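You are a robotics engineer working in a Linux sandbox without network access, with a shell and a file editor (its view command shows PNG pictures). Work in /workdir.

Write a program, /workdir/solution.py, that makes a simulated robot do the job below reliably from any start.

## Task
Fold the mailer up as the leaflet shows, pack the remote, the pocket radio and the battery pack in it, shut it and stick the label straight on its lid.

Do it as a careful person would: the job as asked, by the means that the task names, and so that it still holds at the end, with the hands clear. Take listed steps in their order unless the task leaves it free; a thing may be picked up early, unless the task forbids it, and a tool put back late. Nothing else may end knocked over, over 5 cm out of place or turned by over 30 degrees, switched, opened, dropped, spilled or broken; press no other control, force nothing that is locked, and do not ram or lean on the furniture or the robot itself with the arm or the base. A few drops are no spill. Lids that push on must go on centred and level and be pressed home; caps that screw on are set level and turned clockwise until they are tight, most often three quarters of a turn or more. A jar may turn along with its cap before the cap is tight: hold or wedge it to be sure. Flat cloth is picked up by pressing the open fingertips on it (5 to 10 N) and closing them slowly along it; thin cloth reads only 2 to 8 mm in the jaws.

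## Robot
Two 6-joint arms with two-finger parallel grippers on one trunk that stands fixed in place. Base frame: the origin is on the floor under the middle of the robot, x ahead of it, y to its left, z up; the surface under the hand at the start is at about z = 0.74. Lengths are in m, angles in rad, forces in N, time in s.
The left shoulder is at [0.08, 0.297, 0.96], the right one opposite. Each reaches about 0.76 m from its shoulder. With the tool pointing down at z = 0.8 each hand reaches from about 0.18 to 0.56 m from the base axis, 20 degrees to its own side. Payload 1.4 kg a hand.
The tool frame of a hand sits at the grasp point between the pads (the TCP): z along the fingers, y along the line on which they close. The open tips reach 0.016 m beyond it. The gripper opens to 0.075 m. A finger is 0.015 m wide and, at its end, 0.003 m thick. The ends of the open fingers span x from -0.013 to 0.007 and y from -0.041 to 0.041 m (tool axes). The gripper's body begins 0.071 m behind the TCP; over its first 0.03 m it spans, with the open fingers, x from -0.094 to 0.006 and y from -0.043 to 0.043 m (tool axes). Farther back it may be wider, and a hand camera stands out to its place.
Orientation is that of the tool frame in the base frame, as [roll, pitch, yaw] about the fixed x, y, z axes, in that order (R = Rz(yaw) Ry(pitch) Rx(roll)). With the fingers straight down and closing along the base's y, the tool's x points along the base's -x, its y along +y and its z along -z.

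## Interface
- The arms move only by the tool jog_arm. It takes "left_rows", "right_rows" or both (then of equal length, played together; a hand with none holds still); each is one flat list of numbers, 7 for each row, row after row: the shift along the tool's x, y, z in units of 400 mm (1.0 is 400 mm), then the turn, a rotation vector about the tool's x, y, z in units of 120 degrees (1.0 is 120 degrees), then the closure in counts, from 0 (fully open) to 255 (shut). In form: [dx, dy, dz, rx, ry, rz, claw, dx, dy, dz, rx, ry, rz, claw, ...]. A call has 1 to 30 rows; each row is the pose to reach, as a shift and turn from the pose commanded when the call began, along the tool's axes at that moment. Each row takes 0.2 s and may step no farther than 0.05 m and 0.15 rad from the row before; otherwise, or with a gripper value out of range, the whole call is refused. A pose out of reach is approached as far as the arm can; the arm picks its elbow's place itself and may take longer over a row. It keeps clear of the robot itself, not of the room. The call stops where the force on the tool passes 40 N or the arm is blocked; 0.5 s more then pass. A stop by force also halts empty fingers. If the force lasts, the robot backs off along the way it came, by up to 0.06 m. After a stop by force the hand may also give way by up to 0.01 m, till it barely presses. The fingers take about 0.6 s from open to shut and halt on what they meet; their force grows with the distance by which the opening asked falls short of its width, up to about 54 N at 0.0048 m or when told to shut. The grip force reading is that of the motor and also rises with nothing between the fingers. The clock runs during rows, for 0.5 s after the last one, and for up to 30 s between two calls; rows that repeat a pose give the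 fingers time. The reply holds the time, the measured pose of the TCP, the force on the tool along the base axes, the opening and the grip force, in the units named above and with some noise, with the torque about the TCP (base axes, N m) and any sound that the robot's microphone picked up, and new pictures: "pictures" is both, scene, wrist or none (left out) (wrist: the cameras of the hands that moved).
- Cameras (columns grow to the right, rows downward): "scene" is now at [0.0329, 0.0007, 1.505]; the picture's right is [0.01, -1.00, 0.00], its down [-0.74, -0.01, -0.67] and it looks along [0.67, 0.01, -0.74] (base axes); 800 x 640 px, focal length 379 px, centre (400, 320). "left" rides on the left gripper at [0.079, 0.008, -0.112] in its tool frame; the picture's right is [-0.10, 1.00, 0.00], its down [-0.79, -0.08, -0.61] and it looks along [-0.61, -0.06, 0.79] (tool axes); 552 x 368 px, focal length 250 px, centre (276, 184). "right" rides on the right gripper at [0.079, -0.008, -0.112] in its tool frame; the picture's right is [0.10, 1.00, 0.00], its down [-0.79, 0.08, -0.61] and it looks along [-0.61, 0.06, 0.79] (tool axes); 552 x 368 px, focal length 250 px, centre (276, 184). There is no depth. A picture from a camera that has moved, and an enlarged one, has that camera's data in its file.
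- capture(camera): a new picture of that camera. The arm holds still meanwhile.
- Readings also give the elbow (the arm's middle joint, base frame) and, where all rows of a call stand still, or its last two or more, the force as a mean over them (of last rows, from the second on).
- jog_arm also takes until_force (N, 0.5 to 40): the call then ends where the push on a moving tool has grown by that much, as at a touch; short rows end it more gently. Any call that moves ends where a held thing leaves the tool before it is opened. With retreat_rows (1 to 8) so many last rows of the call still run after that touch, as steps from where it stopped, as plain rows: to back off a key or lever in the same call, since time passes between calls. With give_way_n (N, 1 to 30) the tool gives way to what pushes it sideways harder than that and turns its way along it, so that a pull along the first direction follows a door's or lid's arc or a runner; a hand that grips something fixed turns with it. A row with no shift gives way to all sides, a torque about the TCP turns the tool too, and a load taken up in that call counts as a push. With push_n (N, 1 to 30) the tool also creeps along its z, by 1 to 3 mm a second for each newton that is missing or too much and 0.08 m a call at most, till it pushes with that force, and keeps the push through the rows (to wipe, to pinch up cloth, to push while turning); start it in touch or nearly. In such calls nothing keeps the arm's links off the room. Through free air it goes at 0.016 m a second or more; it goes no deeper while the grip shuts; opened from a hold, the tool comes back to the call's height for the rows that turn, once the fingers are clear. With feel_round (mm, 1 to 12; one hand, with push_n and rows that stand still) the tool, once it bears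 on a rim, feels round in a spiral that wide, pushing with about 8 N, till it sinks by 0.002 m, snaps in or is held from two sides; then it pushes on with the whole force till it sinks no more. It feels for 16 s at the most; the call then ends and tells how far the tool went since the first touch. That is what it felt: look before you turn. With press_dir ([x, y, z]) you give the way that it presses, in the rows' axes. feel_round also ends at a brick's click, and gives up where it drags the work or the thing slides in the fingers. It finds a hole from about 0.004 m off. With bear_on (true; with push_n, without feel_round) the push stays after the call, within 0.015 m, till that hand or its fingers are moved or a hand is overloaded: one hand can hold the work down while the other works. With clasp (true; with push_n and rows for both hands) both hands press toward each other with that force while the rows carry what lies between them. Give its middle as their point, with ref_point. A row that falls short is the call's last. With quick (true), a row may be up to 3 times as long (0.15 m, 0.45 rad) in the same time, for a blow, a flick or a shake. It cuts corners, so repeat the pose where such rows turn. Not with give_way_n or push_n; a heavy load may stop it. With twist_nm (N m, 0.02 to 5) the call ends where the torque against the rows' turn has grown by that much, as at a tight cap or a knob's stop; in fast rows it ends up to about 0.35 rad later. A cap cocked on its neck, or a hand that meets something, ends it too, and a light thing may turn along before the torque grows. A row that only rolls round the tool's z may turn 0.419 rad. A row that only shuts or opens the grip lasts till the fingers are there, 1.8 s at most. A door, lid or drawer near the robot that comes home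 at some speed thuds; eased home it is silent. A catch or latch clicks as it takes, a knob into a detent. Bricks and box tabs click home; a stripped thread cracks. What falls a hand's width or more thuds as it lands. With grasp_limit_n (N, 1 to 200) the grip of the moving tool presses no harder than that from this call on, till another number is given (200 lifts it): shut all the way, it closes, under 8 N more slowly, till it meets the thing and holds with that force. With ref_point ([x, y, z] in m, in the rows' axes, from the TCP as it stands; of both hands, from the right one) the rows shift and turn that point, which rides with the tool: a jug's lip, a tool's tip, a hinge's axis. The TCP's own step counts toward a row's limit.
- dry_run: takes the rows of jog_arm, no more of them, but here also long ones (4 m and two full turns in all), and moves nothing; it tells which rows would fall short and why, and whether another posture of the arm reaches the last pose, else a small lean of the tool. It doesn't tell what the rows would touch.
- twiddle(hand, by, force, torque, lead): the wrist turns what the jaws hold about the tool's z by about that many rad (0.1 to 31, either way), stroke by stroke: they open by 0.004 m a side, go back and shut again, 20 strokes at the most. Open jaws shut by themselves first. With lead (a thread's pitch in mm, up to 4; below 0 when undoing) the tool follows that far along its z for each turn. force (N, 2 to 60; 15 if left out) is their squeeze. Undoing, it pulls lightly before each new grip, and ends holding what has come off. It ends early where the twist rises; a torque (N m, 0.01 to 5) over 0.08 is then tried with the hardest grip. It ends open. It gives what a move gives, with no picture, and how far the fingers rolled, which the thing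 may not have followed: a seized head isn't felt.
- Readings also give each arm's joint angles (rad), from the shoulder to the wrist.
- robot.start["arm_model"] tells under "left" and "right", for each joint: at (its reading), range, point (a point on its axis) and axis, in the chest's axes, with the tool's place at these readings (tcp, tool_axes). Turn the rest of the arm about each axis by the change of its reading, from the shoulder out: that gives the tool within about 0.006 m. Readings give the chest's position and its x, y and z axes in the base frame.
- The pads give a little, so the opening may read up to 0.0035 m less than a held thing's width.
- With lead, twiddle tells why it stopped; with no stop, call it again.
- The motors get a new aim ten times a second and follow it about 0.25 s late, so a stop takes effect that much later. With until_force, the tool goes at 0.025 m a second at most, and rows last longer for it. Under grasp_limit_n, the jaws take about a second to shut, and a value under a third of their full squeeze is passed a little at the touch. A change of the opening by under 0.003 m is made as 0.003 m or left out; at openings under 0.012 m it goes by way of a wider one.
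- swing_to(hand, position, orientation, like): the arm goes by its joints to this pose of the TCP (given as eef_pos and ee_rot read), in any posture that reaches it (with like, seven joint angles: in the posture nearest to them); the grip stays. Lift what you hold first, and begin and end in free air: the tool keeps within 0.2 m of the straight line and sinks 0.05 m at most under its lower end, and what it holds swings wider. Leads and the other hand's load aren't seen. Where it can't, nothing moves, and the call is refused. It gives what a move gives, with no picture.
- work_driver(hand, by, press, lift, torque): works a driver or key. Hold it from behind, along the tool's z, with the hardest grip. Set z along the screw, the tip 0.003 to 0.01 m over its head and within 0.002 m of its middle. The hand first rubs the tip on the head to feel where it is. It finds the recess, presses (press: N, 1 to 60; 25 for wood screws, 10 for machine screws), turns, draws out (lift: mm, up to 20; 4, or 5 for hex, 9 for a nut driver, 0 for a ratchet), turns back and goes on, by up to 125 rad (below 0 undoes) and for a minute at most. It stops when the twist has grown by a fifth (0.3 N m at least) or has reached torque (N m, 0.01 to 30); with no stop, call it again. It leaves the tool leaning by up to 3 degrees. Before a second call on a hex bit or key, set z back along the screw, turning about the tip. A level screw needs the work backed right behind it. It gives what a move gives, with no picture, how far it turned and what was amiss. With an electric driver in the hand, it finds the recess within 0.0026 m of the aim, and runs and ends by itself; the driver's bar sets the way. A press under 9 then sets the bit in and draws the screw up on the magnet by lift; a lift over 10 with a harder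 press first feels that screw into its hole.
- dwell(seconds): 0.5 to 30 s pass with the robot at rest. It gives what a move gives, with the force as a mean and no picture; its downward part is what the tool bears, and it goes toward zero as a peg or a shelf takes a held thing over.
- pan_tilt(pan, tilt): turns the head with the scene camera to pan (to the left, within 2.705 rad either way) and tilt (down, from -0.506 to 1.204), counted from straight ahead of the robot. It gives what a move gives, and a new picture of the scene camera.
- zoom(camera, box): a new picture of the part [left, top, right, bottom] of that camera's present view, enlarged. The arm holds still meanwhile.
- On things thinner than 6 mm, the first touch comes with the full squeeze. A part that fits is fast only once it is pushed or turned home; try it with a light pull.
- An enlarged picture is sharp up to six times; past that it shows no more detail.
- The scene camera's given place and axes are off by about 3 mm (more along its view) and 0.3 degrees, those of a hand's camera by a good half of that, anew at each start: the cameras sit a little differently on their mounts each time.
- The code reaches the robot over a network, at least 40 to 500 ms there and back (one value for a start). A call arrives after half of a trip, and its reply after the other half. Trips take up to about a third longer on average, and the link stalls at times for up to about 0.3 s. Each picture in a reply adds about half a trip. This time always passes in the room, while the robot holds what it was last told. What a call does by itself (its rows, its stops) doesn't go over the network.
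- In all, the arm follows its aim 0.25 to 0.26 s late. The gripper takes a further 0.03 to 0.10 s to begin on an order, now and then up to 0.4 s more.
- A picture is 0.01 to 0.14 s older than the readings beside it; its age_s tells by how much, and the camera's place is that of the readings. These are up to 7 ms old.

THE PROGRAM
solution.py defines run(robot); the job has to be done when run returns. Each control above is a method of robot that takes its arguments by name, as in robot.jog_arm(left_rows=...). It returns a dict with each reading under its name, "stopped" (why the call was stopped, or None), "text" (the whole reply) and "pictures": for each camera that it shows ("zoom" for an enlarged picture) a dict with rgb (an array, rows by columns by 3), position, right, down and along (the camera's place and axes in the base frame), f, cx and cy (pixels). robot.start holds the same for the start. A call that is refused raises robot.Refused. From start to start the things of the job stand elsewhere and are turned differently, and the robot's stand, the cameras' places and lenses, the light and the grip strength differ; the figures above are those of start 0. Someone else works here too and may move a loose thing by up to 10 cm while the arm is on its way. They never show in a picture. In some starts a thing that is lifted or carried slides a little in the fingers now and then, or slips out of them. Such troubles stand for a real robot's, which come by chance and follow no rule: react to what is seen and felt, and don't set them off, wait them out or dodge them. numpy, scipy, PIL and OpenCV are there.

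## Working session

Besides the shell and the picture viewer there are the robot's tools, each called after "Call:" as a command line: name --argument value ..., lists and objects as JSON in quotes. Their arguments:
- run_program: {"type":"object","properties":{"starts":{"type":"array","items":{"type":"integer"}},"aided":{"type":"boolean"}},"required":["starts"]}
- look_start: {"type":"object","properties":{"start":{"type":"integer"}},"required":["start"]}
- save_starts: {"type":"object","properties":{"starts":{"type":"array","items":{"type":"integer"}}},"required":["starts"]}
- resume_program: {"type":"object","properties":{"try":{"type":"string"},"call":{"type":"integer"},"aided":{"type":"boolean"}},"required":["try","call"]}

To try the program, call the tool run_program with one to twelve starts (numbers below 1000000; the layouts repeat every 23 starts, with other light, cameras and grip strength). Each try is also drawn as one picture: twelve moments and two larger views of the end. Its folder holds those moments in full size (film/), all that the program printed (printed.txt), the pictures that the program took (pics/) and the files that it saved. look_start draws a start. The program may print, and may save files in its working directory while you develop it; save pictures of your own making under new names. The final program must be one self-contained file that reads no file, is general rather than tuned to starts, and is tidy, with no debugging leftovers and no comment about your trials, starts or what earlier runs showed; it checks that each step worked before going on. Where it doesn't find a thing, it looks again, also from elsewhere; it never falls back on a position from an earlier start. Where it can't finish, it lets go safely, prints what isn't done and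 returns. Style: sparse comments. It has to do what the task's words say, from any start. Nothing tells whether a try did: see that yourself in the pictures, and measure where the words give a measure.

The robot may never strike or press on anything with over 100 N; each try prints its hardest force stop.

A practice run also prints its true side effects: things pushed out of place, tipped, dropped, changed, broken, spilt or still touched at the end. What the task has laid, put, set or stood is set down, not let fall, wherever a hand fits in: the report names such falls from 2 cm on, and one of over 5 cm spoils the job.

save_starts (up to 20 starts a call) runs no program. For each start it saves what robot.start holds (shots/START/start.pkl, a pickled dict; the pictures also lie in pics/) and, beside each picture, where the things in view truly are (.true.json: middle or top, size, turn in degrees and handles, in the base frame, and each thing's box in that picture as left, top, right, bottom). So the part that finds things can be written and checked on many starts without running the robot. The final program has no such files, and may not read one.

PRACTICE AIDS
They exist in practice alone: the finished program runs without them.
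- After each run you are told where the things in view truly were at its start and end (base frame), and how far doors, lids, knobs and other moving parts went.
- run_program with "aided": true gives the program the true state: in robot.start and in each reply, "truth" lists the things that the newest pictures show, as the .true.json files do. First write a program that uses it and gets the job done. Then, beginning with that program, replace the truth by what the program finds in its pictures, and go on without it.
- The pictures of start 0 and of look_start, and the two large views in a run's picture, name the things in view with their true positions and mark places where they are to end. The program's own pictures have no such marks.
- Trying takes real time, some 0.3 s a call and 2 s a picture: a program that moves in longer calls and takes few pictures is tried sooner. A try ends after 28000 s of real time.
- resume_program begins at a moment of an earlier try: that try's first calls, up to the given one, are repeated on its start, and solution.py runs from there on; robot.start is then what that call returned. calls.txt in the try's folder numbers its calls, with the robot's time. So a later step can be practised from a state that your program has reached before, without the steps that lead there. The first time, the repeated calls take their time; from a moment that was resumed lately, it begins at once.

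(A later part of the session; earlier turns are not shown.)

```bash
cd /workdir; cat src/f_plan.py src/f_slide.py src/e_survey.py
```

```text
# ---------------------------------------------------------------- finding room for the hands
def other(job, arm):
    return job.right if arm is job.left else job.left


def blocks(job, angles=None, skip=()):
    return FIXED + [block for name, block in job.things.items() if name not in skip] + panel_blocks(job.B, {**job.angles, **(angles or {})}, skip)


def choose(job, arm, stroke, ranges, states=None, gap=0.0, avoid=None, name='', skip=(), least=-0.03):
    """The arguments of `stroke`, out of all in `ranges`, whose poses are in reach and have most room.

    The first value of each range is the one liked best. `states` gives the panels' angles at each pose."""
    index = np.array(list(np.ndindex(*map(len, ranges))))
    options = [[r[i] for r, i in zip(ranges, row)] for row in index]
    q, miss = arm.joints_for(np.array([stroke(*o) for o in options]), arm.chain.at)
    slack = arm.slack(q).min(1)
    ok = np.flatnonzero((miss.max(1) < 0.001) & (slack > 0.03))
    if not len(ok):
        raise Trouble(f'the {arm.hand} arm cannot reach {name}')
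    balls = arm.balls(q[ok], gap)
    room = np.min([(gap_to_blocks(balls[:, k], blocks(job, state, skip)) - ROOM).min(1)
                   for k, state in enumerate(states or [None] * q.shape[1])], 0)
    if avoid is not None:
        room = np.minimum(room, [gap_to_balls(b, avoid).min() - 0.012 for b in balls])
    score = np.minimum(room, 0) * 3 + np.minimum(room, 0.012) + 0.02 * np.minimum(slack[ok], 0.3) - 0.0007 * index[ok].sum(1)
    best = score.argmax()
    explain(job, name, arm, options[ok[best]], room[best], slack[ok[best]], balls[best], states, skip, avoid)
    if room[best] < least:
        raise Trouble(f'the {arm.hand} hand has no room at {name}')
    return options[ok[best]], balls[best]


def go(job, arm, T, claw=None, **options):
    """Take a hand to a pose by a way that is clear of everything."""
    goal, miss = arm.joints_for(T, arm.chain.at)
    job.bot.note_miss(arm, miss, -1)
    claw = arm.claw if claw is None else claw
    near, beside = blocks(job), other(job, arm)
    beside = beside.balls(beside.q, beside.gap)
    gaps = [gap_for(arm.claw), gap_for(claw)]

    def clearance(balls):
        return np.minimum(gap_to_blocks(balls, near), gap_to_balls(balls, beside))
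    ends = np.array([arm.aim_q, goal])
    at_ends = [arm.balls(q, g) for q, g in zip(ends, gaps)]
    at_ends = [(b[:, :3], clearance(b)) for b in at_ends]

    def judge(vias):
        route = np.concatenate([np.broadcast_to(ends[0], (len(vias), 1, 6)), vias, np.broadcast_to(goal, (len(vias), 1, 6))], 1)
        Q = np.concatenate([np.linspace(route[:, k], route[:, k + 1], n, axis=1)[:, 1:] for k, n in enumerate((8, 17, 8))], 1)
        lack = 0
        for part, gap in [(slice(0, 16), gaps[0]), (slice(7, None), gaps[1])] if gaps[0] != gaps[1] else [(slice(None), gaps[0])]:
            balls = arm.balls(Q[:, part], gap)
            P = balls[..., :3]
            wanted = np.minimum(0.022, np.minimum(*[c - 0.002 + 0.15 * np.linalg.norm(P - p, axis=-1) for p, c in at_ends]))
            stride = np.linalg.norm(np.gradient(P, axis=1), axis=-1)
            lack = np.maximum(lack, (wanted + np.maximum(stride / 2 - 0.012, 0) - clearance(balls)).max((1, 2)))
        return lack, abs(np.diff(route, axis=1)).max(2).sum(1)
    raised = [arm.joints_for(np.array([shifted(arm.true(q), h * UP) for q in ends]), ends, 0.1)[0] for h in (0.03, 0.06, 0.1, 0.16)]
    vias = np.array([np.linspace(*ends, 6)[[1, 4]]] + raised + [[a[0], b[1]] for a in raised for b in raised])
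    dice = np.random.default_rng(0)
    for spread in (0.3, 0.2, 0.3, 0.12, 0.2, 0.08, 0.05, 0):
        lack, length = judge(vias)
        order = np.argsort(lack + 0.002 * length)
        if lack[order[0]] < 0.002 or not spread:
            break
        best = vias[order[:4]]
        vias = np.concatenate([best, np.repeat(best, 20, 0) + dice.normal(0, spread, (80, 2, 6)) * [0.6, 0.6, 0.8, 1, 1, 1]])
        vias = np.clip(vias, arm.chain.range[:, 0] + 0.05, arm.chain.range[:, 1] - 0.05)
    if lack[order[0]] > 0.003:
        print('  go', arm.hand, 'lack %.0f' % (lack[order[0]] * 1e3), 'ends', [round(c.min() * 1e3) for _, c in at_ends])
    if lack[order[0]] > 0.02:
        raise Trouble(f'the {arm.hand} hand found no clear way')
    a, b = vias[order[0]]
    arm.trim = np.zeros(3)
    reply = job.bot.glide({arm: [(a, arm.claw), ((a + b) / 2, claw), (b, claw), (goal, claw)]}, **options)
    if apart(arm.now, T)[0] > 0.025:
        raise Trouble(f'the {arm.hand} hand did not arrive')
    return reply


def go_laden(job, arm, T, load, **options):
    """The same with a thing in the fingers, given as balls in the tool frame."""
    arm.load = load
    try:
        return go(job, arm, T, **options)
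    finally:
        arm.load = load[:0]


def go_both(job, goals):
    """Take the hands to their (pose, claw), the one first whose goal is free."""
    def room(arm):
        T, claw = goals[arm]
        beside = other(job, arm)
        return gap_to_balls(arm.balls(arm.joints_for(T, arm.chain.at)[0], gap_for(claw)), beside.balls(beside.q, beside.gap)).min()
    order = sorted(goals, key=room, reverse=True)
    if room(order[0]) < 0.01:
        go(job, other(job, order[0]), rest_pose(other(job, order[0])))
    for arm in order:
        go(job, arm, *goals[arm])


# ---------------------------------------------------------------- laying the blank straight
def station(job, y, margin=0.1):
    """The mailer's pose square before the robot, its middle at least `margin` from the table's edge."""
    return flat_pose(max(0.39, job.low[0] + margin), y, -np.pi / 2)


def outline_gap(B, obstacles, points=FLAT[0][::4]):
    """For points on the blank's outline, the gap to the nearest obstacle."""
    P = apply(B, points) + 0.004 * UP
    return gap_to_blocks(np.c_[P, np.zeros(len(P))], obstacles)


def work_place(job):
    """Where the blank is folded: as far left as the feeder asks, and short of the leaflet."""
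    places = [station(job, y, 0.145) for y in np.linspace(0, 0.2, 21)]
    B = next((B for B in places if outline_gap(B, [job.things['feeder']]).min() > 0.045), places[-1])
    nearer = np.clip(0.03 - outline_gap(B, [job.things['leaflet']]).min(), 0, min(0.02, B[0, 3] - job.low[0] - 0.145))
    return shifted(B, vec(-nearer, 0, 0))


def slide_route(job, goal):
    """Poses of the blank from here to the goal that keep clear of what must stay in place."""
    obstacles = FIXED[1:] + [job.things[n] for n in ('feeder', 'leaflet', 'wall')]
    turn = wrap(yaw_of(goal) - yaw_of(job.B))
    n = int(max(abs(turn) / rad(8), apart(job.B, goal)[0] / 0.03)) + 2
    straight, yaws = np.linspace(job.B[:2, 3], goal[:2, 3], n + 1), yaw_of(job.B) + np.linspace(0, turn, n + 1)

    def poses(x):
        return [flat_pose(*p, yaw) for p, yaw in zip(straight + np.pad(x.reshape(-1, 2), ((1, 1), (0, 0))), yaws)]

    def misfit(x):
        lack = [np.linalg.norm(np.maximum(0.025 - outline_gap(B, obstacles), 0)) for B in poses(x)[1:-1]]
        return np.r_[lack, 0.5 * np.diff(np.pad(x.reshape(-1, 2), ((1, 1), (0, 0))), axis=0).ravel()]
    return poses(least_squares(misfit, np.zeros(2 * n - 2), max_nfev=15).x)


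def pointing(arm, tip):
    """A pose that points down at the tip, leaning as the arm's reach asks."""
    azimuth, reach = azimuth_from(arm, tip), np.linalg.norm((tip - arm.chain.point[0])[:2])
    tilt = max(0.0, 250 * (reach - 0.43))
    return tool_at(tip, heading(azimuth, tilt), heading(azimuth, tilt - 90))


def inner_points(angles):
    """Points well inside the blank's outline, on the panels that lie flat."""
    grid = np.stack(np.meshgrid(np.arange(-0.22, 0.23, 0.02), np.arange(-0.1, 0.3, 0.02)), -1).reshape(-1, 2)
    grid = grid[np.any([inside(PANELS[name][3], grid) for name, T in panel_frames(np.eye(4), angles).items() if T[2, 2] > cos(8)], 0)]
    grid = np.c_[grid, np.zeros(len(grid))]
    return grid[np.linalg.norm(grid[:, None] - FLAT[0], axis=2).min(1) > 0.024]


def slide_grips(job, route):
    """Two points of the blank by which the hands can take it farthest along the route, and how far."""
    grid = inner_points(job.angles)
    P = np.array([apply(B, grid) for B in route])
    free = gap_to_blocks(np.concatenate([P + 0.07 * UP, np.full(P.shape[:2] + (1,), 0.075)], 2), [job.things['feeder']]) > 0
    reach = [np.linalg.norm((P - a.chain.point[0])[..., :2], axis=2) for a in job.bot.arms]
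    good = [free & (r < 0.52) & (P[..., 0] > max(0.29, job.low[0] + 0.025)) & (a.side * P[..., 1] > -0.06) for a, r in zip(job.bot.arms, reach)]
    steps = np.cumprod(good[0][:, :, None] & good[1][:, None] & (P[:, :, None, 1] - P[:, None, :, 1] > 0.17), 0).sum(0)
    span = np.minimum(np.linalg.norm(grid[:, None] - grid, axis=2), 0.34)
    i, j = np.unravel_index(np.argmax(steps + 10 * span - 10 * (reach[0].max(0)[:, None] + reach[1].max(0)).clip(0.86)), steps.shape)
    if steps[i, j] < 2:
        raise Trouble('the hands cannot slide the mailer')
    return dict(zip(job.bot.arms, grid[[i, j]] + CARD * UP)), route[:steps[i, j]]


def slide_blank(job, goal):
    """Both hands press lightly on the blank and take it to the goal, stroke by stroke."""
    bot = job.bot

    def press(arm, tip, force, along=vec(0, 0, 0)):
        return arm.pressing(pointing(arm, tip), force * (0.5 * along - UP))
    for _ in range(12):
        if near_to(job.B, goal, 0.012, 3.5):
            return
        grips, route = slide_grips(job, slide_route(job, goal)[:7])
        print('slide', {a.hand: g for a, g in grips.items()}, len(route), route[-1][:2, 3], np.degrees(yaw_of(route[-1])))
        ways = {a: np.array([apply(B, g) for B in route]) for a, g in grips.items()}
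        # The card creeps under the fingertips, so they go a little farther than it is to.
        ways = {a: np.vstack([P, P[-1] + (P[-1] - P[-2]) * min(1, 0.006 / (np.linalg.norm(P[-1] - P[-2]) + 1e-6))]) for a, P in ways.items()}
        go_both(job, {a: (pointing(a, P[0] + 0.025 * UP), SHUT) for a, P in ways.items()})
        bot.move({a: [press(a, P[0] + 0.005 * UP, 0), press(a, P[0], 6)] for a, P in ways.items()}, speed=0.08)
        for a in ways: say(job, a, 'down')
        bot.move({a: [press(a, p, 6, d / (np.linalg.norm(d) + 0.001)) for p, d in zip(P, np.diff(P, axis=0, prepend=[2 * P[0] - P[1]]))]
                  for a, P in ways.items()}, speed=0.08)
        for a in ways: say(job, a, f'slid lag {(ways[a][-1] - a.tip) * 1e3}')
        bot.move({a: [press(a, a.tip, 1), pointing(a, a.tip + 0.03 * UP)] for a in ways})
        job.B = blend(job.B, route[-1], 0.9)
        job.look()
    raise Trouble('the mailer could not be laid straight')


# ---------------------------------------------------------------- getting ready
FEEDER = vec(0.12, 0.118, 0.075)


def rest_pose(arm):
    return tool_at(vec(0.2, arm.side * (0.47 if arm.side > 0 else 0.42), 0.98), -UP, vec(-1, -0.8 * arm.side, 0))


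def corners(B, angles):
    F = panel_frames(B, angles)
    return np.vstack([apply(F[n], np.c_[p[3], np.zeros(len(p[3]))]) for n, p in PANELS.items()])


def azimuth_from(arm, point):
    d = point - arm.chain.point[0]
    return np.degrees(np.arctan2(d[1], d[0]))


class Job:
    def __init__(self, robot):
        self.bot = Robot(robot)
        self.left, self.right = self.bot.arms
        self.B, self.angles, self.locked, self.holder = None, dict.fromkeys(FOLDS, 0.0), set(), None
        self.things, self.places, self.stations, self.tries = {}, {}, {}, 0

    def at(self, x, y, z):
        """A point given in mm in the mailer's frame."""
        return apply(self.B, vec(x, y, z) / 1000)

    def way(self, *d):
        """A vector given along the mailer's axes."""
        return self.B[:3, :3] @ vec(*d)

    def on(self, panel, x, y, z, **angles):
        """Where a point of the flat blank is now, or at the given angles; in mm in the mailer's frame."""
        return apply(panel_frames(np.eye(4), {**self.angles, **angles})[panel], vec(x, y, z) / 1000) * 1000

    def normal(self, panel, **angles):
        return panel_frames(self.B, {**self.angles, **angles})[panel][:3, 2]

    def half_width(self, s):
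        return 105 if self.angles.get('outer' + 'LR'[s > 0], 0) > 30 else 238

    def tool(self, tip, azimuth, tilt, roll=0.0):
        """Tool pose in the mailer's frame; at roll 0 the camera trails under the hand, at 90 it is on its left."""
        T = tool_at(vec(*tip) / 1000, heading(azimuth, tilt), heading(azimuth, tilt - 90))
        return self.B @ T @ pose(rot([0, 0, rad(roll)]))

    def tip_of(self, arm):
        return apply(inv(self.B), arm.tip) * 1000

    def park(self, *arms):
        self.bot.travel({a: rest_pose(a) for a in arms or self.bot.arms})

    def survey(self):
        """Find the blank, and level the head camera on it."""
        bot = self.bot
        self.park()
        for target in (vec(0.44, 0, TABLE), vec(0.44, 0.25, TABLE), vec(0.44, -0.25, TABLE)):
            view = bot.turn_head(target)
            view.table = bot.table = table_tint([view])
            B = find_blank(view, robot_mask(view, bot.arms))
            if B is None:
                continue
            view = bot.overview(corners(B, {}))
            mask = robot_mask(view, bot.arms, 15)
            T, _, share = camera_from_blank(view, B, mask, (40, 25, 15, 8, 4, 3), (0.1, 0.1))
            if share > 0.6:
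                seen = view.T @ inv(T) @ B
                self.B = flat_pose(*view.on_plane(view.project(seen[:3, 3]), TABLE)[:2], yaw_of(seen))
                bot.head_fix = self.B @ inv(seen)
                print('blank', self.B[:3, 3], np.degrees(yaw_of(self.B)), 'fix', seen[:3, 3] - self.B[:3, 3], np.degrees(rotvec(bot.head_fix[:3, :3])), share)
                return
        raise Trouble('the flat mailer was not found')

    def sight(self, arm, view, reaches, doubt):
        T, cov, share = camera_from_blank(view, self.B, robot_mask(view, self.bot.arms, 8), reaches, doubt)
        if share > 0.75:
            cov = cov + np.diag([0.002 ** 2] * 3 + [0.0005 ** 2] * 3)
            return arm.q, T, np.linalg.cholesky(np.linalg.inv(cov)).T

    def learn_arm(self, arm):
        """Look at the blank from several postures and fit the arm's errors."""
        bot, views, arm.sights = self.bot, [], []
        middle = apply(self.B, [0, 0.05, 0]) * 0.5 + vec(0.4, 0, TABLE) * 0.5
        for dx, dy, z, tilt, swing, roll in ((-0.04, 0.10, 0.95, 0, 0, 0), (0.02, 0.02, 0.90, 15, 15, 50), (0.03, -0.06, 0.87, 30, 0, 85),
                                             (-0.08, -0.04, 0.85, 10, -25, 30), (-0.09, 0.08, 0.86, 10, -30, -40),
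                                             (0.0, 0.05, 0.85, 25, 10, -85), (0.06, 0.11, 0.88, 20, -20, -45), (-0.02, 0.0, 0.92, 12, 20, 0)):
            tip = vec(middle[0] + dx, middle[1] + arm.side * dy, z)
            azimuth = azimuth_from(arm, tip)
            reach = np.linalg.norm((tip - arm.chain.point[0])[:2])
            out = heading(azimuth, 90)
            along = rot(out * rad(swing * arm.side)) @ heading(azimuth, max(tilt, 250 * (reach - 0.44)))
            T = tool_at(tip, along, -out) @ pose(rot([0, 0, rad(roll * arm.side)]))
            T = arm.true(arm.joints_for(T, arm.chain.at, 0.08)[0])
            view = bot.hand_view(arm, bot.travel({arm: (T, OPEN)}, pictures='wrist'))
            views.append(view)
            sight = self.sight(arm, view, (36, 28, 20, 12, 8, 5, 3) if len(arm.sights) < 2 else (12, 8, 5, 3), (0.2, 0.03))
            if sight:
                arm.sights.append(sight)
                arm.calibrate()
        arm.fingertips, arm.table = find_fingertips(arm, views), table_tint(views)
        misfit = arm.calibrate()
        print(arm.hand, len(arm.sights), len(arm.fingertips), 'rms', misfit.std(), 'base', arm.error[:6] * 1e3, np.degrees(arm.error[6:]), 'cam', (inv(arm.mount) @ arm.camera)[:3, 3] * 1e3)
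        if len(arm.sights) < 4:
            raise Trouble(f'the {arm.hand} hand camera did not see the mailer')

    def measure_room(self):
        """The table's edges, the wall at its right end, and the leaflet."""
        view = self.bot.overview()
        self.low, self.high = find_table(view, robot_mask(view, self.bot.arms))
        self.things['wall'] = pose(p=(0.5, self.low[1] - 1.01, 1)), vec(1, 1, 1)
        self.things['leaflet'] = find_leaflet(view) or (pose(p=(1.78, 0, 1)), vec(1, 1, 1))

    def get_ready(self):
        self.survey()
        self.measure_room()
        for name in ('label', *PACKING):
            self.search(name)
        for arm in self.bot.arms:
            B = self.B
            self.learn_arm(arm)
            self.park(arm)
            self.look()
            if not near_to(B, self.B, 0.004, 1.2):
                raise Trouble('the mailer has moved')
            self.B = B

    def note(self, name, F):
        """Keep a thing's place, and the block that the hands must avoid."""
        if name == 'label':
            F = F @ pose(rot([0, 0, np.pi * (F[0, 1] < 0)]))
            self.things['feeder'] = F @ pose(p=(0, 0.027, -FEEDER[2] / 2)), FEEDER / 2
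        else:
            self.things[name] = F @ pose(p=SIZES[name] * UP / 2), SIZES[name] / 2
        self.places[name] = F
        return F

    def spot(self, view, name, near=None, z=None):
        """Find a thing in a picture: anywhere on the table, or near a place."""
        low, high = self.low, np.minimum(self.high, [0.85, 1])
        if near is not None:
            low, high = np.maximum(low, near[:2] - 0.17), np.minimum(high, near[:2] + 0.17)
        shun = [self.things[n] for n in ('leaflet', 'feeder')[:1 + (name != 'label')] if n in self.things and self.things[n][1][0] < 0.5]
        z = z or TABLE + FEEDER[2] * (name == 'label')
        return find_thing(view, robot_mask(view, self.bot.arms, 6), name, low, high, shun, z)

    def free_view(self):
        for arm in self.bot.arms:
            if arm is not self.holder and apart(arm.now, rest_pose(arm))[0] > 0.05:
                go(self, arm, rest_pose(arm))

    def search(self, name):
        """Look for a thing from above; failing that with the hands away, and then by a hand camera."""
        bot, arm = self.bot, self.right if name == 'label' else self.left
        middle = vec(0.48, 0.3 * arm.side, TABLE)

        def views():
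            half = middle + block_corners(vec(0.5, 0.7, 0))
            yield bot.overview(half, 0)
            self.free_view()
            yield bot.overview(half, 0)
            yield bot.overview()
            for dy in (0, 0.15, -0.15):
                go(self, arm, pointing(arm, middle + vec(-0.14, dy, 0.22)), OPEN)
                yield bot.hand_view(arm)
        for view in views():
            F = self.spot(view, name)
            audit_thing(self, view, name, F)
            if F is not None:
                return self.note(name, F)
        raise Trouble(f'the {name} was not found')

    def belief(self, expected):
        """The state that the mailer should have, and its spread."""
        doubts = {n: 6 if abs(a) > 8 or n in ('lid', 'wingL', 'wingR') else 2 for n, a in self.angles.items()}
        doubts.update({n: 0.5 for n in self.locked})
        doubts.update({n: np.clip(abs(a - self.angles[n]) / 3, 14, 20) for n, a in expected.items()})
        angles = {**self.angles, **expected}
        return np.r_[self.B[:2, 3], yaw_of(self.B), rad([angles[n] for n in FOLDS])], np.r_[0.02, 0.02, 0.1, rad([doubts[n] for n in FOLDS])]

    def look(self, failed=None, **expected):
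        """Fit the mailer anew. The folds named have just been worked on and should be near the angles given, or else near those in `failed`."""
        bot, outcomes = self.bot, [expected, {**expected, **failed}] if failed else [expected]
        beliefs = [self.belief(angles) for angles in outcomes]
        self.angles.update(outcomes[-1])
        for attempt, (margin, reach, turns) in enumerate(((0.1, 0.03, 1), (0.15, 0.06, 5), (0.45, 0.13, 12))):
            if attempt:
                self.free_view()
            view = bot.overview(np.vstack([corners(self.B, {**self.angles, **angles}) for angles in outcomes]), margin)
            tracker, wider = Tracker(view, robot_mask(view, bot.arms, 4), self.at(0, 0, 40)), np.r_[2, 2, 2, [1.4] * len(FOLDS)] ** attempt
            fits = [tracker.fit(prior, spread * wider, reach, 0.05 * np.arange(-turns, turns + 1)) for prior, spread in beliefs]
            _, x, doubt, share = max(fits, key=lambda fit: fit[0])
            doubt = dict(zip(['x', 'y', 'yaw'] + FOLDS, doubt))
            clear = max(doubt['x'], doubt['y']) < 0.0015 and all(doubt[n] < rad(4) for n in expected if n[:3] not in ('top', 'inn', 'fla') and (n, expected[n]) != ('lid', 90))
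            audit(self, view, *beliefs[0], x, expected, share, clear, attempt)
            if share > (0.72, 0.65, 0.55)[attempt] and (clear or attempt):
                self.B, self.angles = flat_pose(*x[:3]), dict(zip(FOLDS, np.degrees(x[3:])))
                return
        raise Trouble('the mailer is not seen as it should be')
```

```bash
cd /workdir; cat src/g_fold.py
```

```text
# ---------------------------------------------------------------- holding the mailer
def side_of(job, arm):
    """The sign of the mailer's x on this arm's side, and the letter of the panels there."""
    return (-1, 'L') if arm is job.left else (1, 'R')


def inward(job, arm, tip, azimuth, tilt, roll=0.0):
    """A pose written for the right hand; the left hand gets its mirror image."""
    if arm is job.left:
        return job.tool((-tip[0], tip[1], tip[2]), 180 - azimuth, tilt, -roll)
    return job.tool(tip, azimuth, tilt, roll)


def by_finger(job, T, gap, toward):
    """Shift a pose so that the open finger on the given side is where the shut tips were."""
    return shifted(T, -np.sign(T[:3, 1] @ job.way(*toward)) * gap / 2 * T[:3, 1])


def hold_down(job, arm, xs, ys, azimuths, avoid, states, claw=SHUT, tilts=(35, 20, 45, 10), rolls=(0, 180, -30, 30, -60, 60, -90, 90), first=None, z=CARD * 1000, force=17):
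    """Press the card on the table, clear of the other hand's stroke; that hand goes to `first` meanwhile."""
    def stroke(x, y, *turn):
        return [inward(job, arm, (x, y, z + 2), *turn)] * len(states)
    option, _ = choose(job, arm, stroke, (xs, ys, azimuths, tilts, rolls), states, gap_for(claw), avoid, 'a place to hold the mailer')
    arm.held = stroke(*option)[0]
    go_both(job, {arm: (shifted(arm.held, 0.025 * UP), claw), **({other(job, arm): first} if first else {})})
    job.bot.move({arm: [shifted(arm.held, h * UP) for h in (0.008, 0.003, -0.001)] + [arm.pressing(arm.held, -f * UP) for f in (2.5, 4, force)]}, speed=0.1)
    say(job, arm, 'hold')


def let_go(job, arm, lift=0.025):
    job.bot.move({arm: [arm.held, shifted(arm.held, lift * UP)]})


def clamp_pose(job, arm, out, z, stands):
    """Once the box stands, the hand stays above what lies in it and off the lid's folds."""
    return inward(job, arm, (52, -64 - out, max(z, 35 + z / 2)), 180, 42) if stands else inward(job, arm, (20, -64 - out, z), 180, 30)


def clamp(job, arm):
    """Take the front wall by its faces, stand it upright and press it on the table."""
    stands = 'front' in job.locked
    out, gap = (0, 0.026) if stands else (33 * cos(job.angles['front']), 0.075)
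    go(job, arm, clamp_pose(job, arm, out, 85, stands), claw_for(gap))
    job.bot.move({arm: [clamp_pose(job, arm, out, 14, stands), (clamp_pose(job, arm, out, 11, stands), claw_for(min(gap, 0.045)))]})
    job.bot.move({arm: (clamp_pose(job, arm, 0, 10, stands), SHUT)}, speed=0.02, rest=6, grasp_limit_n=35)
    say(job, arm, f'clamped {arm.gap}')
    if not 0.0005 < arm.gap < 0.007:
        raise Trouble('the front wall is not in the fingers')
    arm.held, job.holder = shifted(clamp_pose(job, arm, 0, 10, stands), -0.004 * UP), arm
    job.bot.move({arm: arm.pressing(arm.held, -15 * UP)}, speed=0.1)
    job.angles['front'] = 89


def unclamp(job, arm):
    out, gap = (0, 0.026) if 'front' in job.locked else (0.008, 0.075)
    job.bot.move({arm: shifted(arm.held, 0.005 * UP)})
    job.bot.grip({arm: claw_for(gap)}, grasp_limit_n=200)
    job.holder = None
    job.bot.move({arm: [shifted(arm.held, job.way(0, -out, z)) for z in (0.014, 0.088 - job.tip_of(arm)[2] / 1000)]})


def hold_with(job, arm):
    """Have this hand, or none, hold the mailer."""
    if job.holder is arm:
        return
    job.free_view()
    if job.holder:
        unclamp(job, job.holder)
        job.free_view()
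        job.look()
    if arm:
        clamp(job, arm)
        job.look()


def carry(job, arm, goal):
    """A hand takes the box to a new place and presses it down there."""
    for _ in range(3):
        if near_to(job.B, goal, 0.015, 3.5):
            return
        hold_with(job, arm)
        job.free_view()
        step = goal @ inv(job.B)
        way = [shifted(T, 0.008 * UP) for T in (arm.held, step @ arm.held)]
        arm.held, job.B = step @ arm.held, goal
        job.bot.move({arm: way + [arm.held]}, speed=0.1)
        if arm.gap < 0.0005:
            raise Trouble('the mailer slipped out of the fingers')
        job.bot.move({arm: arm.pressing(arm.held, -14 * UP)}, speed=0.1)
        say(job, arm, 'carried')
        job.look()


# ---------------------------------------------------------------- folding
def front_edge(angle):
    return vec(-64 - 65.3 * cos(angle), 65.3 * sin(angle))


def by_corner(job, T, gap, corner, lean):
    """Lean a pose sideways, and shift it so that the corner of its nearer finger is at the given place."""
    R = rot(job.way(0, rad(lean), 0)) @ T[:3, :3]
    return pose(R, job.at(*corner) - R @ vec(0.0065, -np.sign(R[:, 1] @ job.way(0, 1, 0)) * gap / 2, TIP))


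def front_pad(job, arm, angle, tilt, x, lean):
    """One open finger lies against the front wall's edge, its tip reaching under the wall."""
    s, slope = side_of(job, arm)[0], min(tilt, 90 - angle)
    y, z = front_edge(angle) + 14 * vec(sin(slope), -cos(slope))
    return by_corner(job, inward(job, arm, (0, 0, 0), 90, tilt, -90), 0.075, (s * x, y, max(z, 5)), s * lean)


def front_push(job, arm, angle, *option):
    """The aim that drives the wall on; while the edge rides on the pad it is also pushed toward its crease."""
    along, across = np.interp(angle, (10, 25, 60, 140), (1, 7, 7, 5)), np.interp(angle, (10, 18, 35, 55), (2, 5, 5, 0))
    force = job.way(0, along * sin(angle) + across * cos(angle), along * cos(angle) - across * sin(angle))
    return arm.pressing(front_pad(job, arm, angle, *option), force, job.at(side_of(job, arm)[0] * option[1], *front_edge(angle)))


def crease_front(job):
    """One finger presses the base while the other draws the front wall's edge up."""
    bot, arm = job.bot, job.right

    def pinch(x, y, z, tilt):
        return by_corner(job, job.tool((0, 0, 0), 90, tilt, -90), arm.gap, (x, y, z), 22)

    def near_pad():
        return apply(inv(job.B) @ arm.now, [0.0065, -np.sign(arm.now[:3, 1] @ job.way(0, 1, 0)) * arm.gap / 2, TIP]) * 1000

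    def follow_pad():
        job.B = shifted(job.B, job.way(0, near_pad()[1] - edge, 0) / 1000)

    def turned(angle):
        return hinge(job.at(0, -64, 1.5), job.way(-1, 0, 0), rad(angle)) @ pinch(x, edge, 0, 3)

    def lifted(angle):
        return arm.pressing(turned(angle), job.way(0, 2, -20), job.at(x, -60, 3))
    edge = front_edge(job.angles.get('front', 0))[0]
    go(job, job.left, rest_pose(job.left))
    go(job, arm, pinch(30, -137, 35, 8), OPEN)
    bot.move({arm: pinch(30, -137, 6, 8)})
    bot.settle({arm: pinch(30, -137, 6, 8)}, 0.002, 1)
    bot.move({arm: arm.pressing(pinch(30, -137, 0, 8), -1.5 * UP, job.at(30, -137, 0))}, speed=0.04, rest=1)
    say(job, arm, f'down {near_pad()}')
    for ahead in (3, 8, 13, 18):
        bot.move({arm: arm.pressing(pinch(38 + ahead, edge + ahead, 0, 8), job.way(1.5, 1.5, -1.5), job.at(41, edge, 0))}, speed=0.04)
        say(job, arm, f'touch {near_pad()}')
        if near_pad()[1] > edge + 1.5:
            break
    follow_pad()
    x = near_pad()[0]
    early = (0, -2, 2, -4, 1)[job.tries]
    bot.move({arm: [arm.pressing(pinch(x, edge, 0, 3), job.way(0, 0.5, -4)), lifted(early - 2)]}, speed=0.08)
    say(job, arm, f'pressed {near_pad()}')
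    for angle, gap in ((-2, 0.0715), (0, 0.068), (1.5, 0.0645), (3.5, 0.061)):
        bot.move({arm: (lifted(early + angle), claw_for(gap))}, grasp_limit_n=28, rest=1)
        say(job, arm, f'squeezed {arm.gap} {bot.reply["right_gripper_force"]} {near_pad()}')
    follow_pad()
    last = next(a for a in range(48, 0, -2) if arm.slack(arm.joints_for(turned(a), arm.q, -0.3)[0]) > 0.12)
    for part in ((8, 14, 21), (28, 35), ((35 + last) / 2, last)):
        bot.move({arm: [(lifted(a), claw_for(0.057)) for a in part]}, speed=0.07, heed_slips=True)
        say(job, arm, f'lifted {arm.gap} {bot.reply["right_gripper_force"]} {near_pad()}')
        if bot.reply['stopped'] or arm.gap < 0.058:
            break
    bot.wait(4)
    say(job, arm, f'waited {arm.gap}')
    bot.move({arm: (shifted(arm.now, 0.002 * UP), claw_for(0.057))})
    bot.grip({arm: OPEN}, grasp_limit_n=200)
    bot.move({arm: [shifted(arm.aim, job.way(0, -0.012, 0.015)), pinch(x, -150, 70, 0)]})
    job.look(front=26)


def need_front_crease(job):
    if job.angles['front'] < 12:
        crease_front(job)
    if job.angles['front'] < 9:
        raise Trouble('the front wall lies flat')


def behind_back(x, angle, r, out=0):
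    """A point on the outer face of the back wall and lid, r from the crease."""
    return x, 64 + r * cos(angle) + out * sin(angle), r * sin(angle) - out * cos(angle)


def raise_back(job):
    """The right hand rocks the blank on its front crease; the left gets under the lid's wing and lifts."""
    bot, left, right = job.bot, job.left, job.right

    def pad(angle, azimuth, twist, x=-120):
        return by_finger(job, job.tool(behind_back(x, angle, 150), azimuth, 60 + min(angle, 30) / 4, twist * angle - 90), 0.075, (0, 0, -1))
    need_front_crease(job)
    low = np.clip(job.angles['front'] / 3, 5, 11)
    arc = (low, 20, 35, 60, 80, 95)
    option, swept = choose(job, left, lambda *o: [pad(a, *o) for a in arc] + [shifted(pad(low, *o, -175), 0.02 * UP), pad(32, *o, -185)],
                           ((25, 30, 20, 35, 42), (0.4, 0.3, 0.5, 0.2, 0)), [{'back': a + 9} for a in arc], 0.075, name='the lid')
    right.held = job.tool((30, -110, 5), 90, 0, -90)
    go_both(job, {left: (shifted(pad(low, *option, -175), 0.02 * UP), OPEN), right: (shifted(right.held, 0.05 * UP), SHUT)})
    bot.move({right: [shifted(right.held, 0.007 * UP), right.pressing(right.held, -6 * UP)]}, speed=0.1)
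    say(job, right, 'seesaw')
    bot.move({left: [pad(low, *option, -175), pad(low, *option)]})
    let_go(job, right, 0.06)
    say(job, left, 'under')
    hold_down(job, right, (0, 20, 40), (25, 18), (160, 140, 180, 120), swept, [{'back': a + 5} for a in arc])
    bot.move({left: [left.pressing(pad(a, *option), job.way(1, 0, 0) + 3 * job.normal('back', back=a)) for a in (18, 30, 45, 60, 75, 85, 95)]}, speed=0.1)
    say(job, left, 'lifted')
    bot.wait(3)
    bot.move({left: [pad(a, *option) for a in (75, 60, 45, 35)] + [pad(32, *option, -185)]})
    let_go(job, right)
    job.angles['wingL'] += 8
    job.look(back=48)


def overfold_back(job):
    """Draw the lid over by its far end, where that takes little force; slide down to the back wall and press that till its crease has set."""
    bot, left, right = job.bot, job.left, job.right
    start = job.angles['back'] - 12
    slopes = np.maximum((start, start + 22, 82, 105, 135, 128, 128), start + 12 * np.arange(7).clip(0, 3))

    def at(k, *values):
        return np.interp(k, range(7), values)

    def radius(k):
        return at(k, 140, 150, 205, 210, 200, 130, 56)

    def tip(k, turn, tilt, roll, angle=None):
        point = behind_back(at(k, -120, -112, -66, -62, -55, -40, -25), angle or at(k, *slopes), radius(k), 3)
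        return job.tool(point, at(k, 22, 15, 0, -8, -15, -20, -25) + turn, at(k, 58, 58, tilt, tilt - 4, tilt - 12, 38, 30), at(k, -90, -90, *[roll] * 5))

    def press(k, force, angle=None, drag=0.0):
        slope = angle or at(k, *slopes)
        return tip(k, *option, angle), force * (job.normal('back', back=slope) + drag * job.normal('back', back=slope + 90))

    def reached():
        _, y, z = job.tip_of(left) - vec(0, 64, 1.5)
        return np.hypot(y, z), 180 - np.degrees(np.arctan2(z, -y) - np.arcsin(4 / max(np.hypot(y, z), 20)))
    ks, after = np.arange(0, 6.1, 0.5), ((6, 153), (6, 140), (5.5, 125), (4.8, 110), (3.6, 95), (2.6, 82))
    states = [{'back': max(start + 12, at(k, *slopes) + 3)} for k in ks] + [{'back': min(angle + 6, 153)} for _, angle in after]
    option, swept = choose(job, left, lambda *o: [tip(k, *o) for k in ks] + [tip(k, *o, angle) for k, angle in after],
                           ((0, 8, -8, 16, -16), (58, 50, 65), (-90, -60, -120, -30)), states, name='the lid')
    hold_down(job, right, (205, 195), (10, -10), (180, 165, 195, 150), swept, states[:-5], OPEN, (35, 20, 10, 42), (0, 180),
              first=(shifted(tip(0, *option), job.way(-0.05, 0, 0)), SHUT))
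    bot.move({left: [left.pressing(*press(k, min(k, 2))) for k in ks[:9]]}, speed=0.12)
    say(job, left, f'over {reached()}')
    for k in (4.4, 4.85, 5.2, 5.5, 5.7, 5.9, 6, 6, 6, 6):
        bot.steer({left: press(k, 450 / radius(k), drag=0.6)}, speed=0.08)
        say(job, left, f'slide {radius(k):.0f} {_f(reached())} trim {_f(left.trim * 1e3)}')
        if k == 6 and reached()[0] < 61:
            break
    for angle in (140, 150, 156, 156, 156, 156):
        bot.steer({left: press(6, 9, angle)}, 0.6, speed=0.05, rest=5 * (angle > 150))
        say(job, left, f'pressed {_f(reached())} trim {_f(left.trim * 1e3)}')
    bot.move({left: [tip(k, *option, angle) for k, angle in after[1:]]})
    let_go(job, right)
    job.look(back=92, bearL=-30, bearR=-30, lid=0, front=job.angles['front'])
    if job.angles['front'] < 38:
        raise_front(job, left, 1)


def raise_front(job, arm, passes):
    """One open finger gets under the creased front wall and pushes it over."""
    bot, holder = job.bot, other(job, arm)
    need_front_crease(job)
    for last, ys, gap in ((86, (-8, 0), 0.075), (140, (25, 32), 0.045))[:passes]:
        arc = np.linspace(job.angles['front'] - 6, last, 6)
        states = [{'front': a + 3} for a in arc]
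        option, swept = choose(job, arm, lambda *o: [front_pad(job, arm, a, *o) for a in arc], ((20, 15, 10, 25), (35, 20, 50), (20, 12)), states, 0.075, name='the front wall')
        hold_down(job, holder, (30, 50, 70), ys, (180,), swept, states, claw_for(gap), (35, 28, 42, 20), (0, 180),
                  first=(shifted(front_pad(job, arm, arc[0], *option), job.way(0, -0.015, 0.003)), OPEN))
        bot.move({arm: front_pad(job, arm, arc[0], *option), holder: holder.pressing(holder.held, job.way(0, -3, -17))})
        bot.move({arm: [front_push(job, arm, a, *option) for a in np.linspace(arc[0], last, 11)[1:]]}, speed=0.1)
        say(job, arm, f'front {last}')
        bot.wait(4)
        bot.move({arm: [front_pad(job, arm, a, *option) for a in np.linspace(last - 10, 0.55 * last - 18, 5)]})
        let_go(job, holder)
        job.look(front=0.55 * last)


def fold_ear(job, arm, kind):
    s, letter = side_of(job, arm)
    ear, t = kind + letter, -1 if kind == 'fear' else 1

    def tip(angle, first, last, tilt, roll):
        point = job.on(ear, s * 145, t * 90, -4, **{ear: angle}) * [s, 1, 1]
        return inward(job, arm, point, 180 + t * np.interp(angle, (0, 150), (first, last)), tilt, roll)
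    first = min(job.angles.get(ear, 0), 0) - 25
    arc, holder = np.linspace(first, 145, 15), other(job, arm)
    option, _ = choose(job, arm, lambda *o: [tip(a, *o) for a in arc], ((40, 25, 10, -5), (-20, -35, 0, -50), (45, 35, 55, 63), (90, 45, 0, 135, 180)),
                       [{ear: max(a, first + 25)} for a in arc], 0, holder.balls(holder.q, 0), 'an ear')
    go(job, arm, tip(first, *option), SHUT)
    job.bot.move({arm: [arm.pressing(tip(a, *option), (3.5 - a / 100) * job.normal(ear, **{ear: a})) for a in np.linspace(first + 30, 148 + 4 * t, 10)]}, speed=0.12)
    say(job, arm, ear)
    job.bot.wait(5)
    job.bot.move({arm: [tip(a, *option) for a in (135, 120, 100, 80, 60, 45)]})
    job.look(**{ear: 80})


def lean_back(job, arm, panel, angle, force):
    """Push the lid away from the robot, out of the hands' way; `panel` is the one whose crease gives."""
    holder, first = other(job, arm), job.angles.get(panel, 0) + 7

    def tip(a, azimuth, tilt, roll):
        return inward(job, arm, job.on('lid', 70, 225, 6, **{panel: a}), azimuth, tilt, roll)
    arc = np.linspace(first, angle, 4)
    option, _ = choose(job, arm, lambda *o: [tip(a, *o) for a in arc], ((115, 100, 130), (55, 45, 65), (90, 0, -90, 45)),
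                       [{panel: a - 3} for a in arc], 0, holder.balls(holder.q, 0), 'the lid')
    go(job, arm, tip(first, *option), SHUT)
    job.bot.move({arm: [arm.pressing(tip(a, *option), -force * job.normal('lid', **{panel: a})) for a in arc[1:]]}, speed=0.1, rest=int(3 * force))
    say(job, arm, 'leant')
    job.bot.move({arm: [tip(a, *option) for a in arc[-2::-1]]})
    job.look(**{panel: 0.45 * angle + 0.55 * (first - 7)})


def stand_up(job, arm, panel, angle, rests_at, seconds):
    """Push the lid forward from behind; `panel` is the one whose crease gives."""
    holder, first = other(job, arm), job.angles[panel] - 10

    def tip(a, azimuth, tilt, roll, x=75):
        return inward(job, arm, job.on('lid', x, 214, -3, **{panel: a}), azimuth, tilt, roll)
    option, _ = choose(job, arm, lambda *o: [tip(first, *o, 170), tip(first, *o), tip(angle, *o)], ((180, 195, 165), (50, 40, 60), (90, 45, 0)),
                       [{}, {}, {panel: angle + 4}], 0, holder.balls(holder.q, 0), 'the lid')
    go(job, arm, tip(first, *option, 170), SHUT)
    job.bot.move({arm: [tip(a, *option) for a in np.linspace(first, angle, 4)]}, speed=0.1, rest=5 * seconds)
    say(job, arm, 'upright')
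    job.bot.move({arm: [tip(first, *option), tip(first, *option, 170)]}, speed=0.1)
    job.look(**{panel: rests_at})


def side_pose(job, arm, tip, tilt, gap, y, lean):
    """The hand leans toward the robot, clear of the lid; `tip` is the inner fingertip."""
    T = inward(job, arm, (tip[0], y, tip[2]), 180, tilt, 90)
    T = hinge(apply(T, [0, 0, TIP]), job.way(1, 0, 0), rad(lean)) @ T
    return by_finger(job, T, gap, (-side_of(job, arm)[0], 0, 0))


def on_side(job, outer, rolled, r):
    """A point on the outer face of the side, r beyond the top of the outer wall."""
    return job.on('innerR' if r > 0 else 'outerR', 168 + r, 0, -3, outerR=outer, topR=min(rolled, 90), innerR=max(rolled - 90, 0))


def side_push(job, arm, outer, rolled, r, tilt, gap, force, place):
    """A row in which the inner fingertip pushes on the side; from the level position on it pushes straight down."""
    slope = outer + (min(rolled, 180 - outer) if r > 0 else 0)
    push = force * job.way(-side_of(job, arm)[0] * sin(slope), 0, cos(slope))
    return arm.pressing(side_pose(job, arm, on_side(job, outer, rolled, r), tilt, gap, *place), push), claw_for(gap)


def side_place(job, arm, steps, state):
    letter, holder = side_of(job, arm)[1], other(job, arm)
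    return choose(job, arm, lambda *place: [side_pose(job, arm, tip, tilt, gap, *place) for tip, tilt, gap in steps], ((-15, -25, -35), (12, 20, 28)),
                  [state] * len(steps), max(s[2] for s in steps), holder.balls(holder.q, 0), 'the side', [n + letter for n in ('outer', 'top', 'inner', 'fear', 'bear')])[0]


def crease_side(job, arm):
    """The clamp tips the box so that a finger gets under the side; the finger lifts the outer wall and folds its top over."""
    bot, holder = job.bot, other(job, arm)
    s, letter = side_of(job, arm)
    lift = [(a, 0, -18, 58 - a / 4, 0, 6) for a in (17, 25, 37, 45, 62, 70, 82, 90)]
    fold = [(90, 5, 15, 35, 0, 5), (90, 10, 38, 32, 0, 5), (90, 35, 38, 25, 0, 5), (90, 60, 38, 20, 0, 5), (80, 85, 38, 20, 0, 5), (74, 98, 38, 20, 0, 5)]
    place = side_place(job, arm, [((245, 0, 10), 58, 0)] + [(on_side(job, *p[:3]), *p[3:5]) for p in lift[::7] + fold[1::2]], {})

    def under(x, z):
        return side_pose(job, arm, (x, 0, z), 58, 0, *place)
    go(job, arm, under(260, 16), SHUT)
    bot.move({holder: [holder.held, hinge(job.at(-s * job.half_width(-s), 0, 0), job.way(0, -s, 0), np.arctan(58 / (238 + job.half_width(-s)))) @ holder.held]})
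    say(job, holder, 'tilted')
    bot.move({arm: [under(245, 10), under(210, 10)]}, speed=0.08)
    bot.move({holder: [holder.held, holder.pressing(holder.held, -15 * UP)]}, speed=0.1)
    bot.move({arm: [arm.pressing(under(x, 10), job.way(-3 * s, 0, 3)) for x in (185, 165, 148)] + [side_push(job, arm, *p, place) for p in lift]}, speed=0.09)
    say(job, arm, 'outer up')
    for p in fold:
        bot.move({arm: side_push(job, arm, *p, place)}, speed=0.06)
        say(job, arm, f'fold {p}')
    bot.wait(4)
    say(job, arm, 'held')
    bot.move({arm: [side_pose(job, arm, on_side(job, outer, rolled, 42), 35, 0, *place) for outer, rolled in ((60, 100), (54, 80), (48, 60), (42, 50))]})
    job.look(**{'outer' + letter: 50, 'top' + letter: 60, 'inner' + letter: 10})


def latch_side(job, arm):
    """The open fingers straddle the side, roll the inner wall down and squeeze its tabs into the slots."""
    bot = job.bot
    s, letter = side_of(job, arm)
    if s * job.on('inner' + letter, s * 238, 0, 0)[0] > 138 and job.on('wing' + letter, s * 148, 185, 3)[1] < 63:
        # The rising side would catch on the rim of the lid's wing.
        twist_wing(job, arm, -36)
        job.look(**{'wing' + letter: -16})
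    outer, rolled = job.angles['outer' + letter], job.angles['top' + letter] + job.angles['inner' + letter]
    level = max(rolled, 90)
    steps = [(outer - 8, rolled - 12, 42, 45, 0.06, 0), (outer + 5, rolled, 42, 42, 0.06, 2), (72, (rolled + level) / 2, 42, 30, 0.06, 3), (88, level, 42, 12, 0.056, 4),
             (90, level + 8, 40, 0, 0.054, 6), (90, 118, 42, 0, 0.052, 8), (90, 135, 42, 0, 0.042, 10)]
    place = side_place(job, arm, [(on_side(job, *p[:3]), *p[3:5]) for p in steps[::2]], {'back': 90})
    go(job, arm, *side_push(job, arm, *steps[0], place))
    for p in steps[1:]:
        bot.move({arm: side_push(job, arm, *p, place)}, speed=0.06)
        say(job, arm, f'roll {p}')
    holder = other(job, arm)

    def squeeze(gap, z, force):
        T = side_pose(job, arm, (104.7 - 1000 * gap, 0, z), 0, gap, *place)
        bot.move({arm: (arm.pressing(T, -force * UP), claw_for(gap)), holder: holder.pressing(holder.held, -8 * UP)}, speed=0.04, rest=2)
        say(job, arm, f'gap {gap} {arm.gap} {bot.reply[arm.hand + "_gripper_force"]}')
    bot.clicks = 0
    for gap in (0.033, 0.026, 0.019):
        squeeze(gap, 20, 4)
    for _ in range(2):
        for gap, z, force in ((0.014, 20, 2), (0.0105, 16, 5), (0.0105, 5, 8)):
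            squeeze(gap, z, force)
        bot.wait(1)
        if bot.clicks:
            break
    bot.move({arm: (side_pose(job, arm, (87, 0, 12), 0, 0.026, *place), claw_for(0.026))}, speed=0.05)
    bot.move({arm: side_pose(job, arm, (87, 0, 95), 0, 0.026, *place)})
    shut, sprung = ({n + letter: a for n, a in zip(('outer', 'top', 'inner'), angles)} for angles in ((90, 85, 95), (52, 35, 30)))
    job.look(failed=None if bot.clicks else sprung, back=90, **shut)
    if job.angles['outer' + letter] > 84:
        shut.update({'fear' + letter: 90, 'bear' + letter: 90})
        job.angles.update(shut, front=90, back=90)
        job.locked.update(shut, ['front', 'back'] * bool(job.locked))
        for y in (-10, -30):
            if bot.clicks < 2:
                press_wall_top(job, arm, y)


def press_wall_top(job, arm, y):
    """Shut fingertips press a side wall down, so that its tabs go home."""
    holder = other(job, arm)

    def top(tilt, roll, z=68):
        return inward(job, arm, (101, y, z), 180, tilt, roll)
    option, _ = choose(job, arm, lambda *o: [top(*o)], ((5, 15, 25), (0, 180, 45, 135, 90)), avoid=holder.balls(holder.q, 0), name='the top of a wall')
    go(job, arm, top(*option, 88), SHUT)
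    job.bot.move({arm: [top(*option), arm.pressing(top(*option, 66), -16 * UP)]}, speed=0.06, rest=4)
    say(job, arm, 'top pressed')
    job.bot.move({arm: [top(*option), top(*option, 95)]})


def by_faces(job, panel, state, point, direction, flip, back=0):
    """The pose that holds a panel at `point`, the fingers lying in its plane along `direction` (degrees, flat blank)."""
    along = vec(cos(direction), sin(direction), 0)
    T = tool_at(vec(*point, 1.5) / 1000 - back * along, along, flip * np.cross(UP, along))
    return panel_frames(job.B, {**job.angles, **state})[panel] @ T
```

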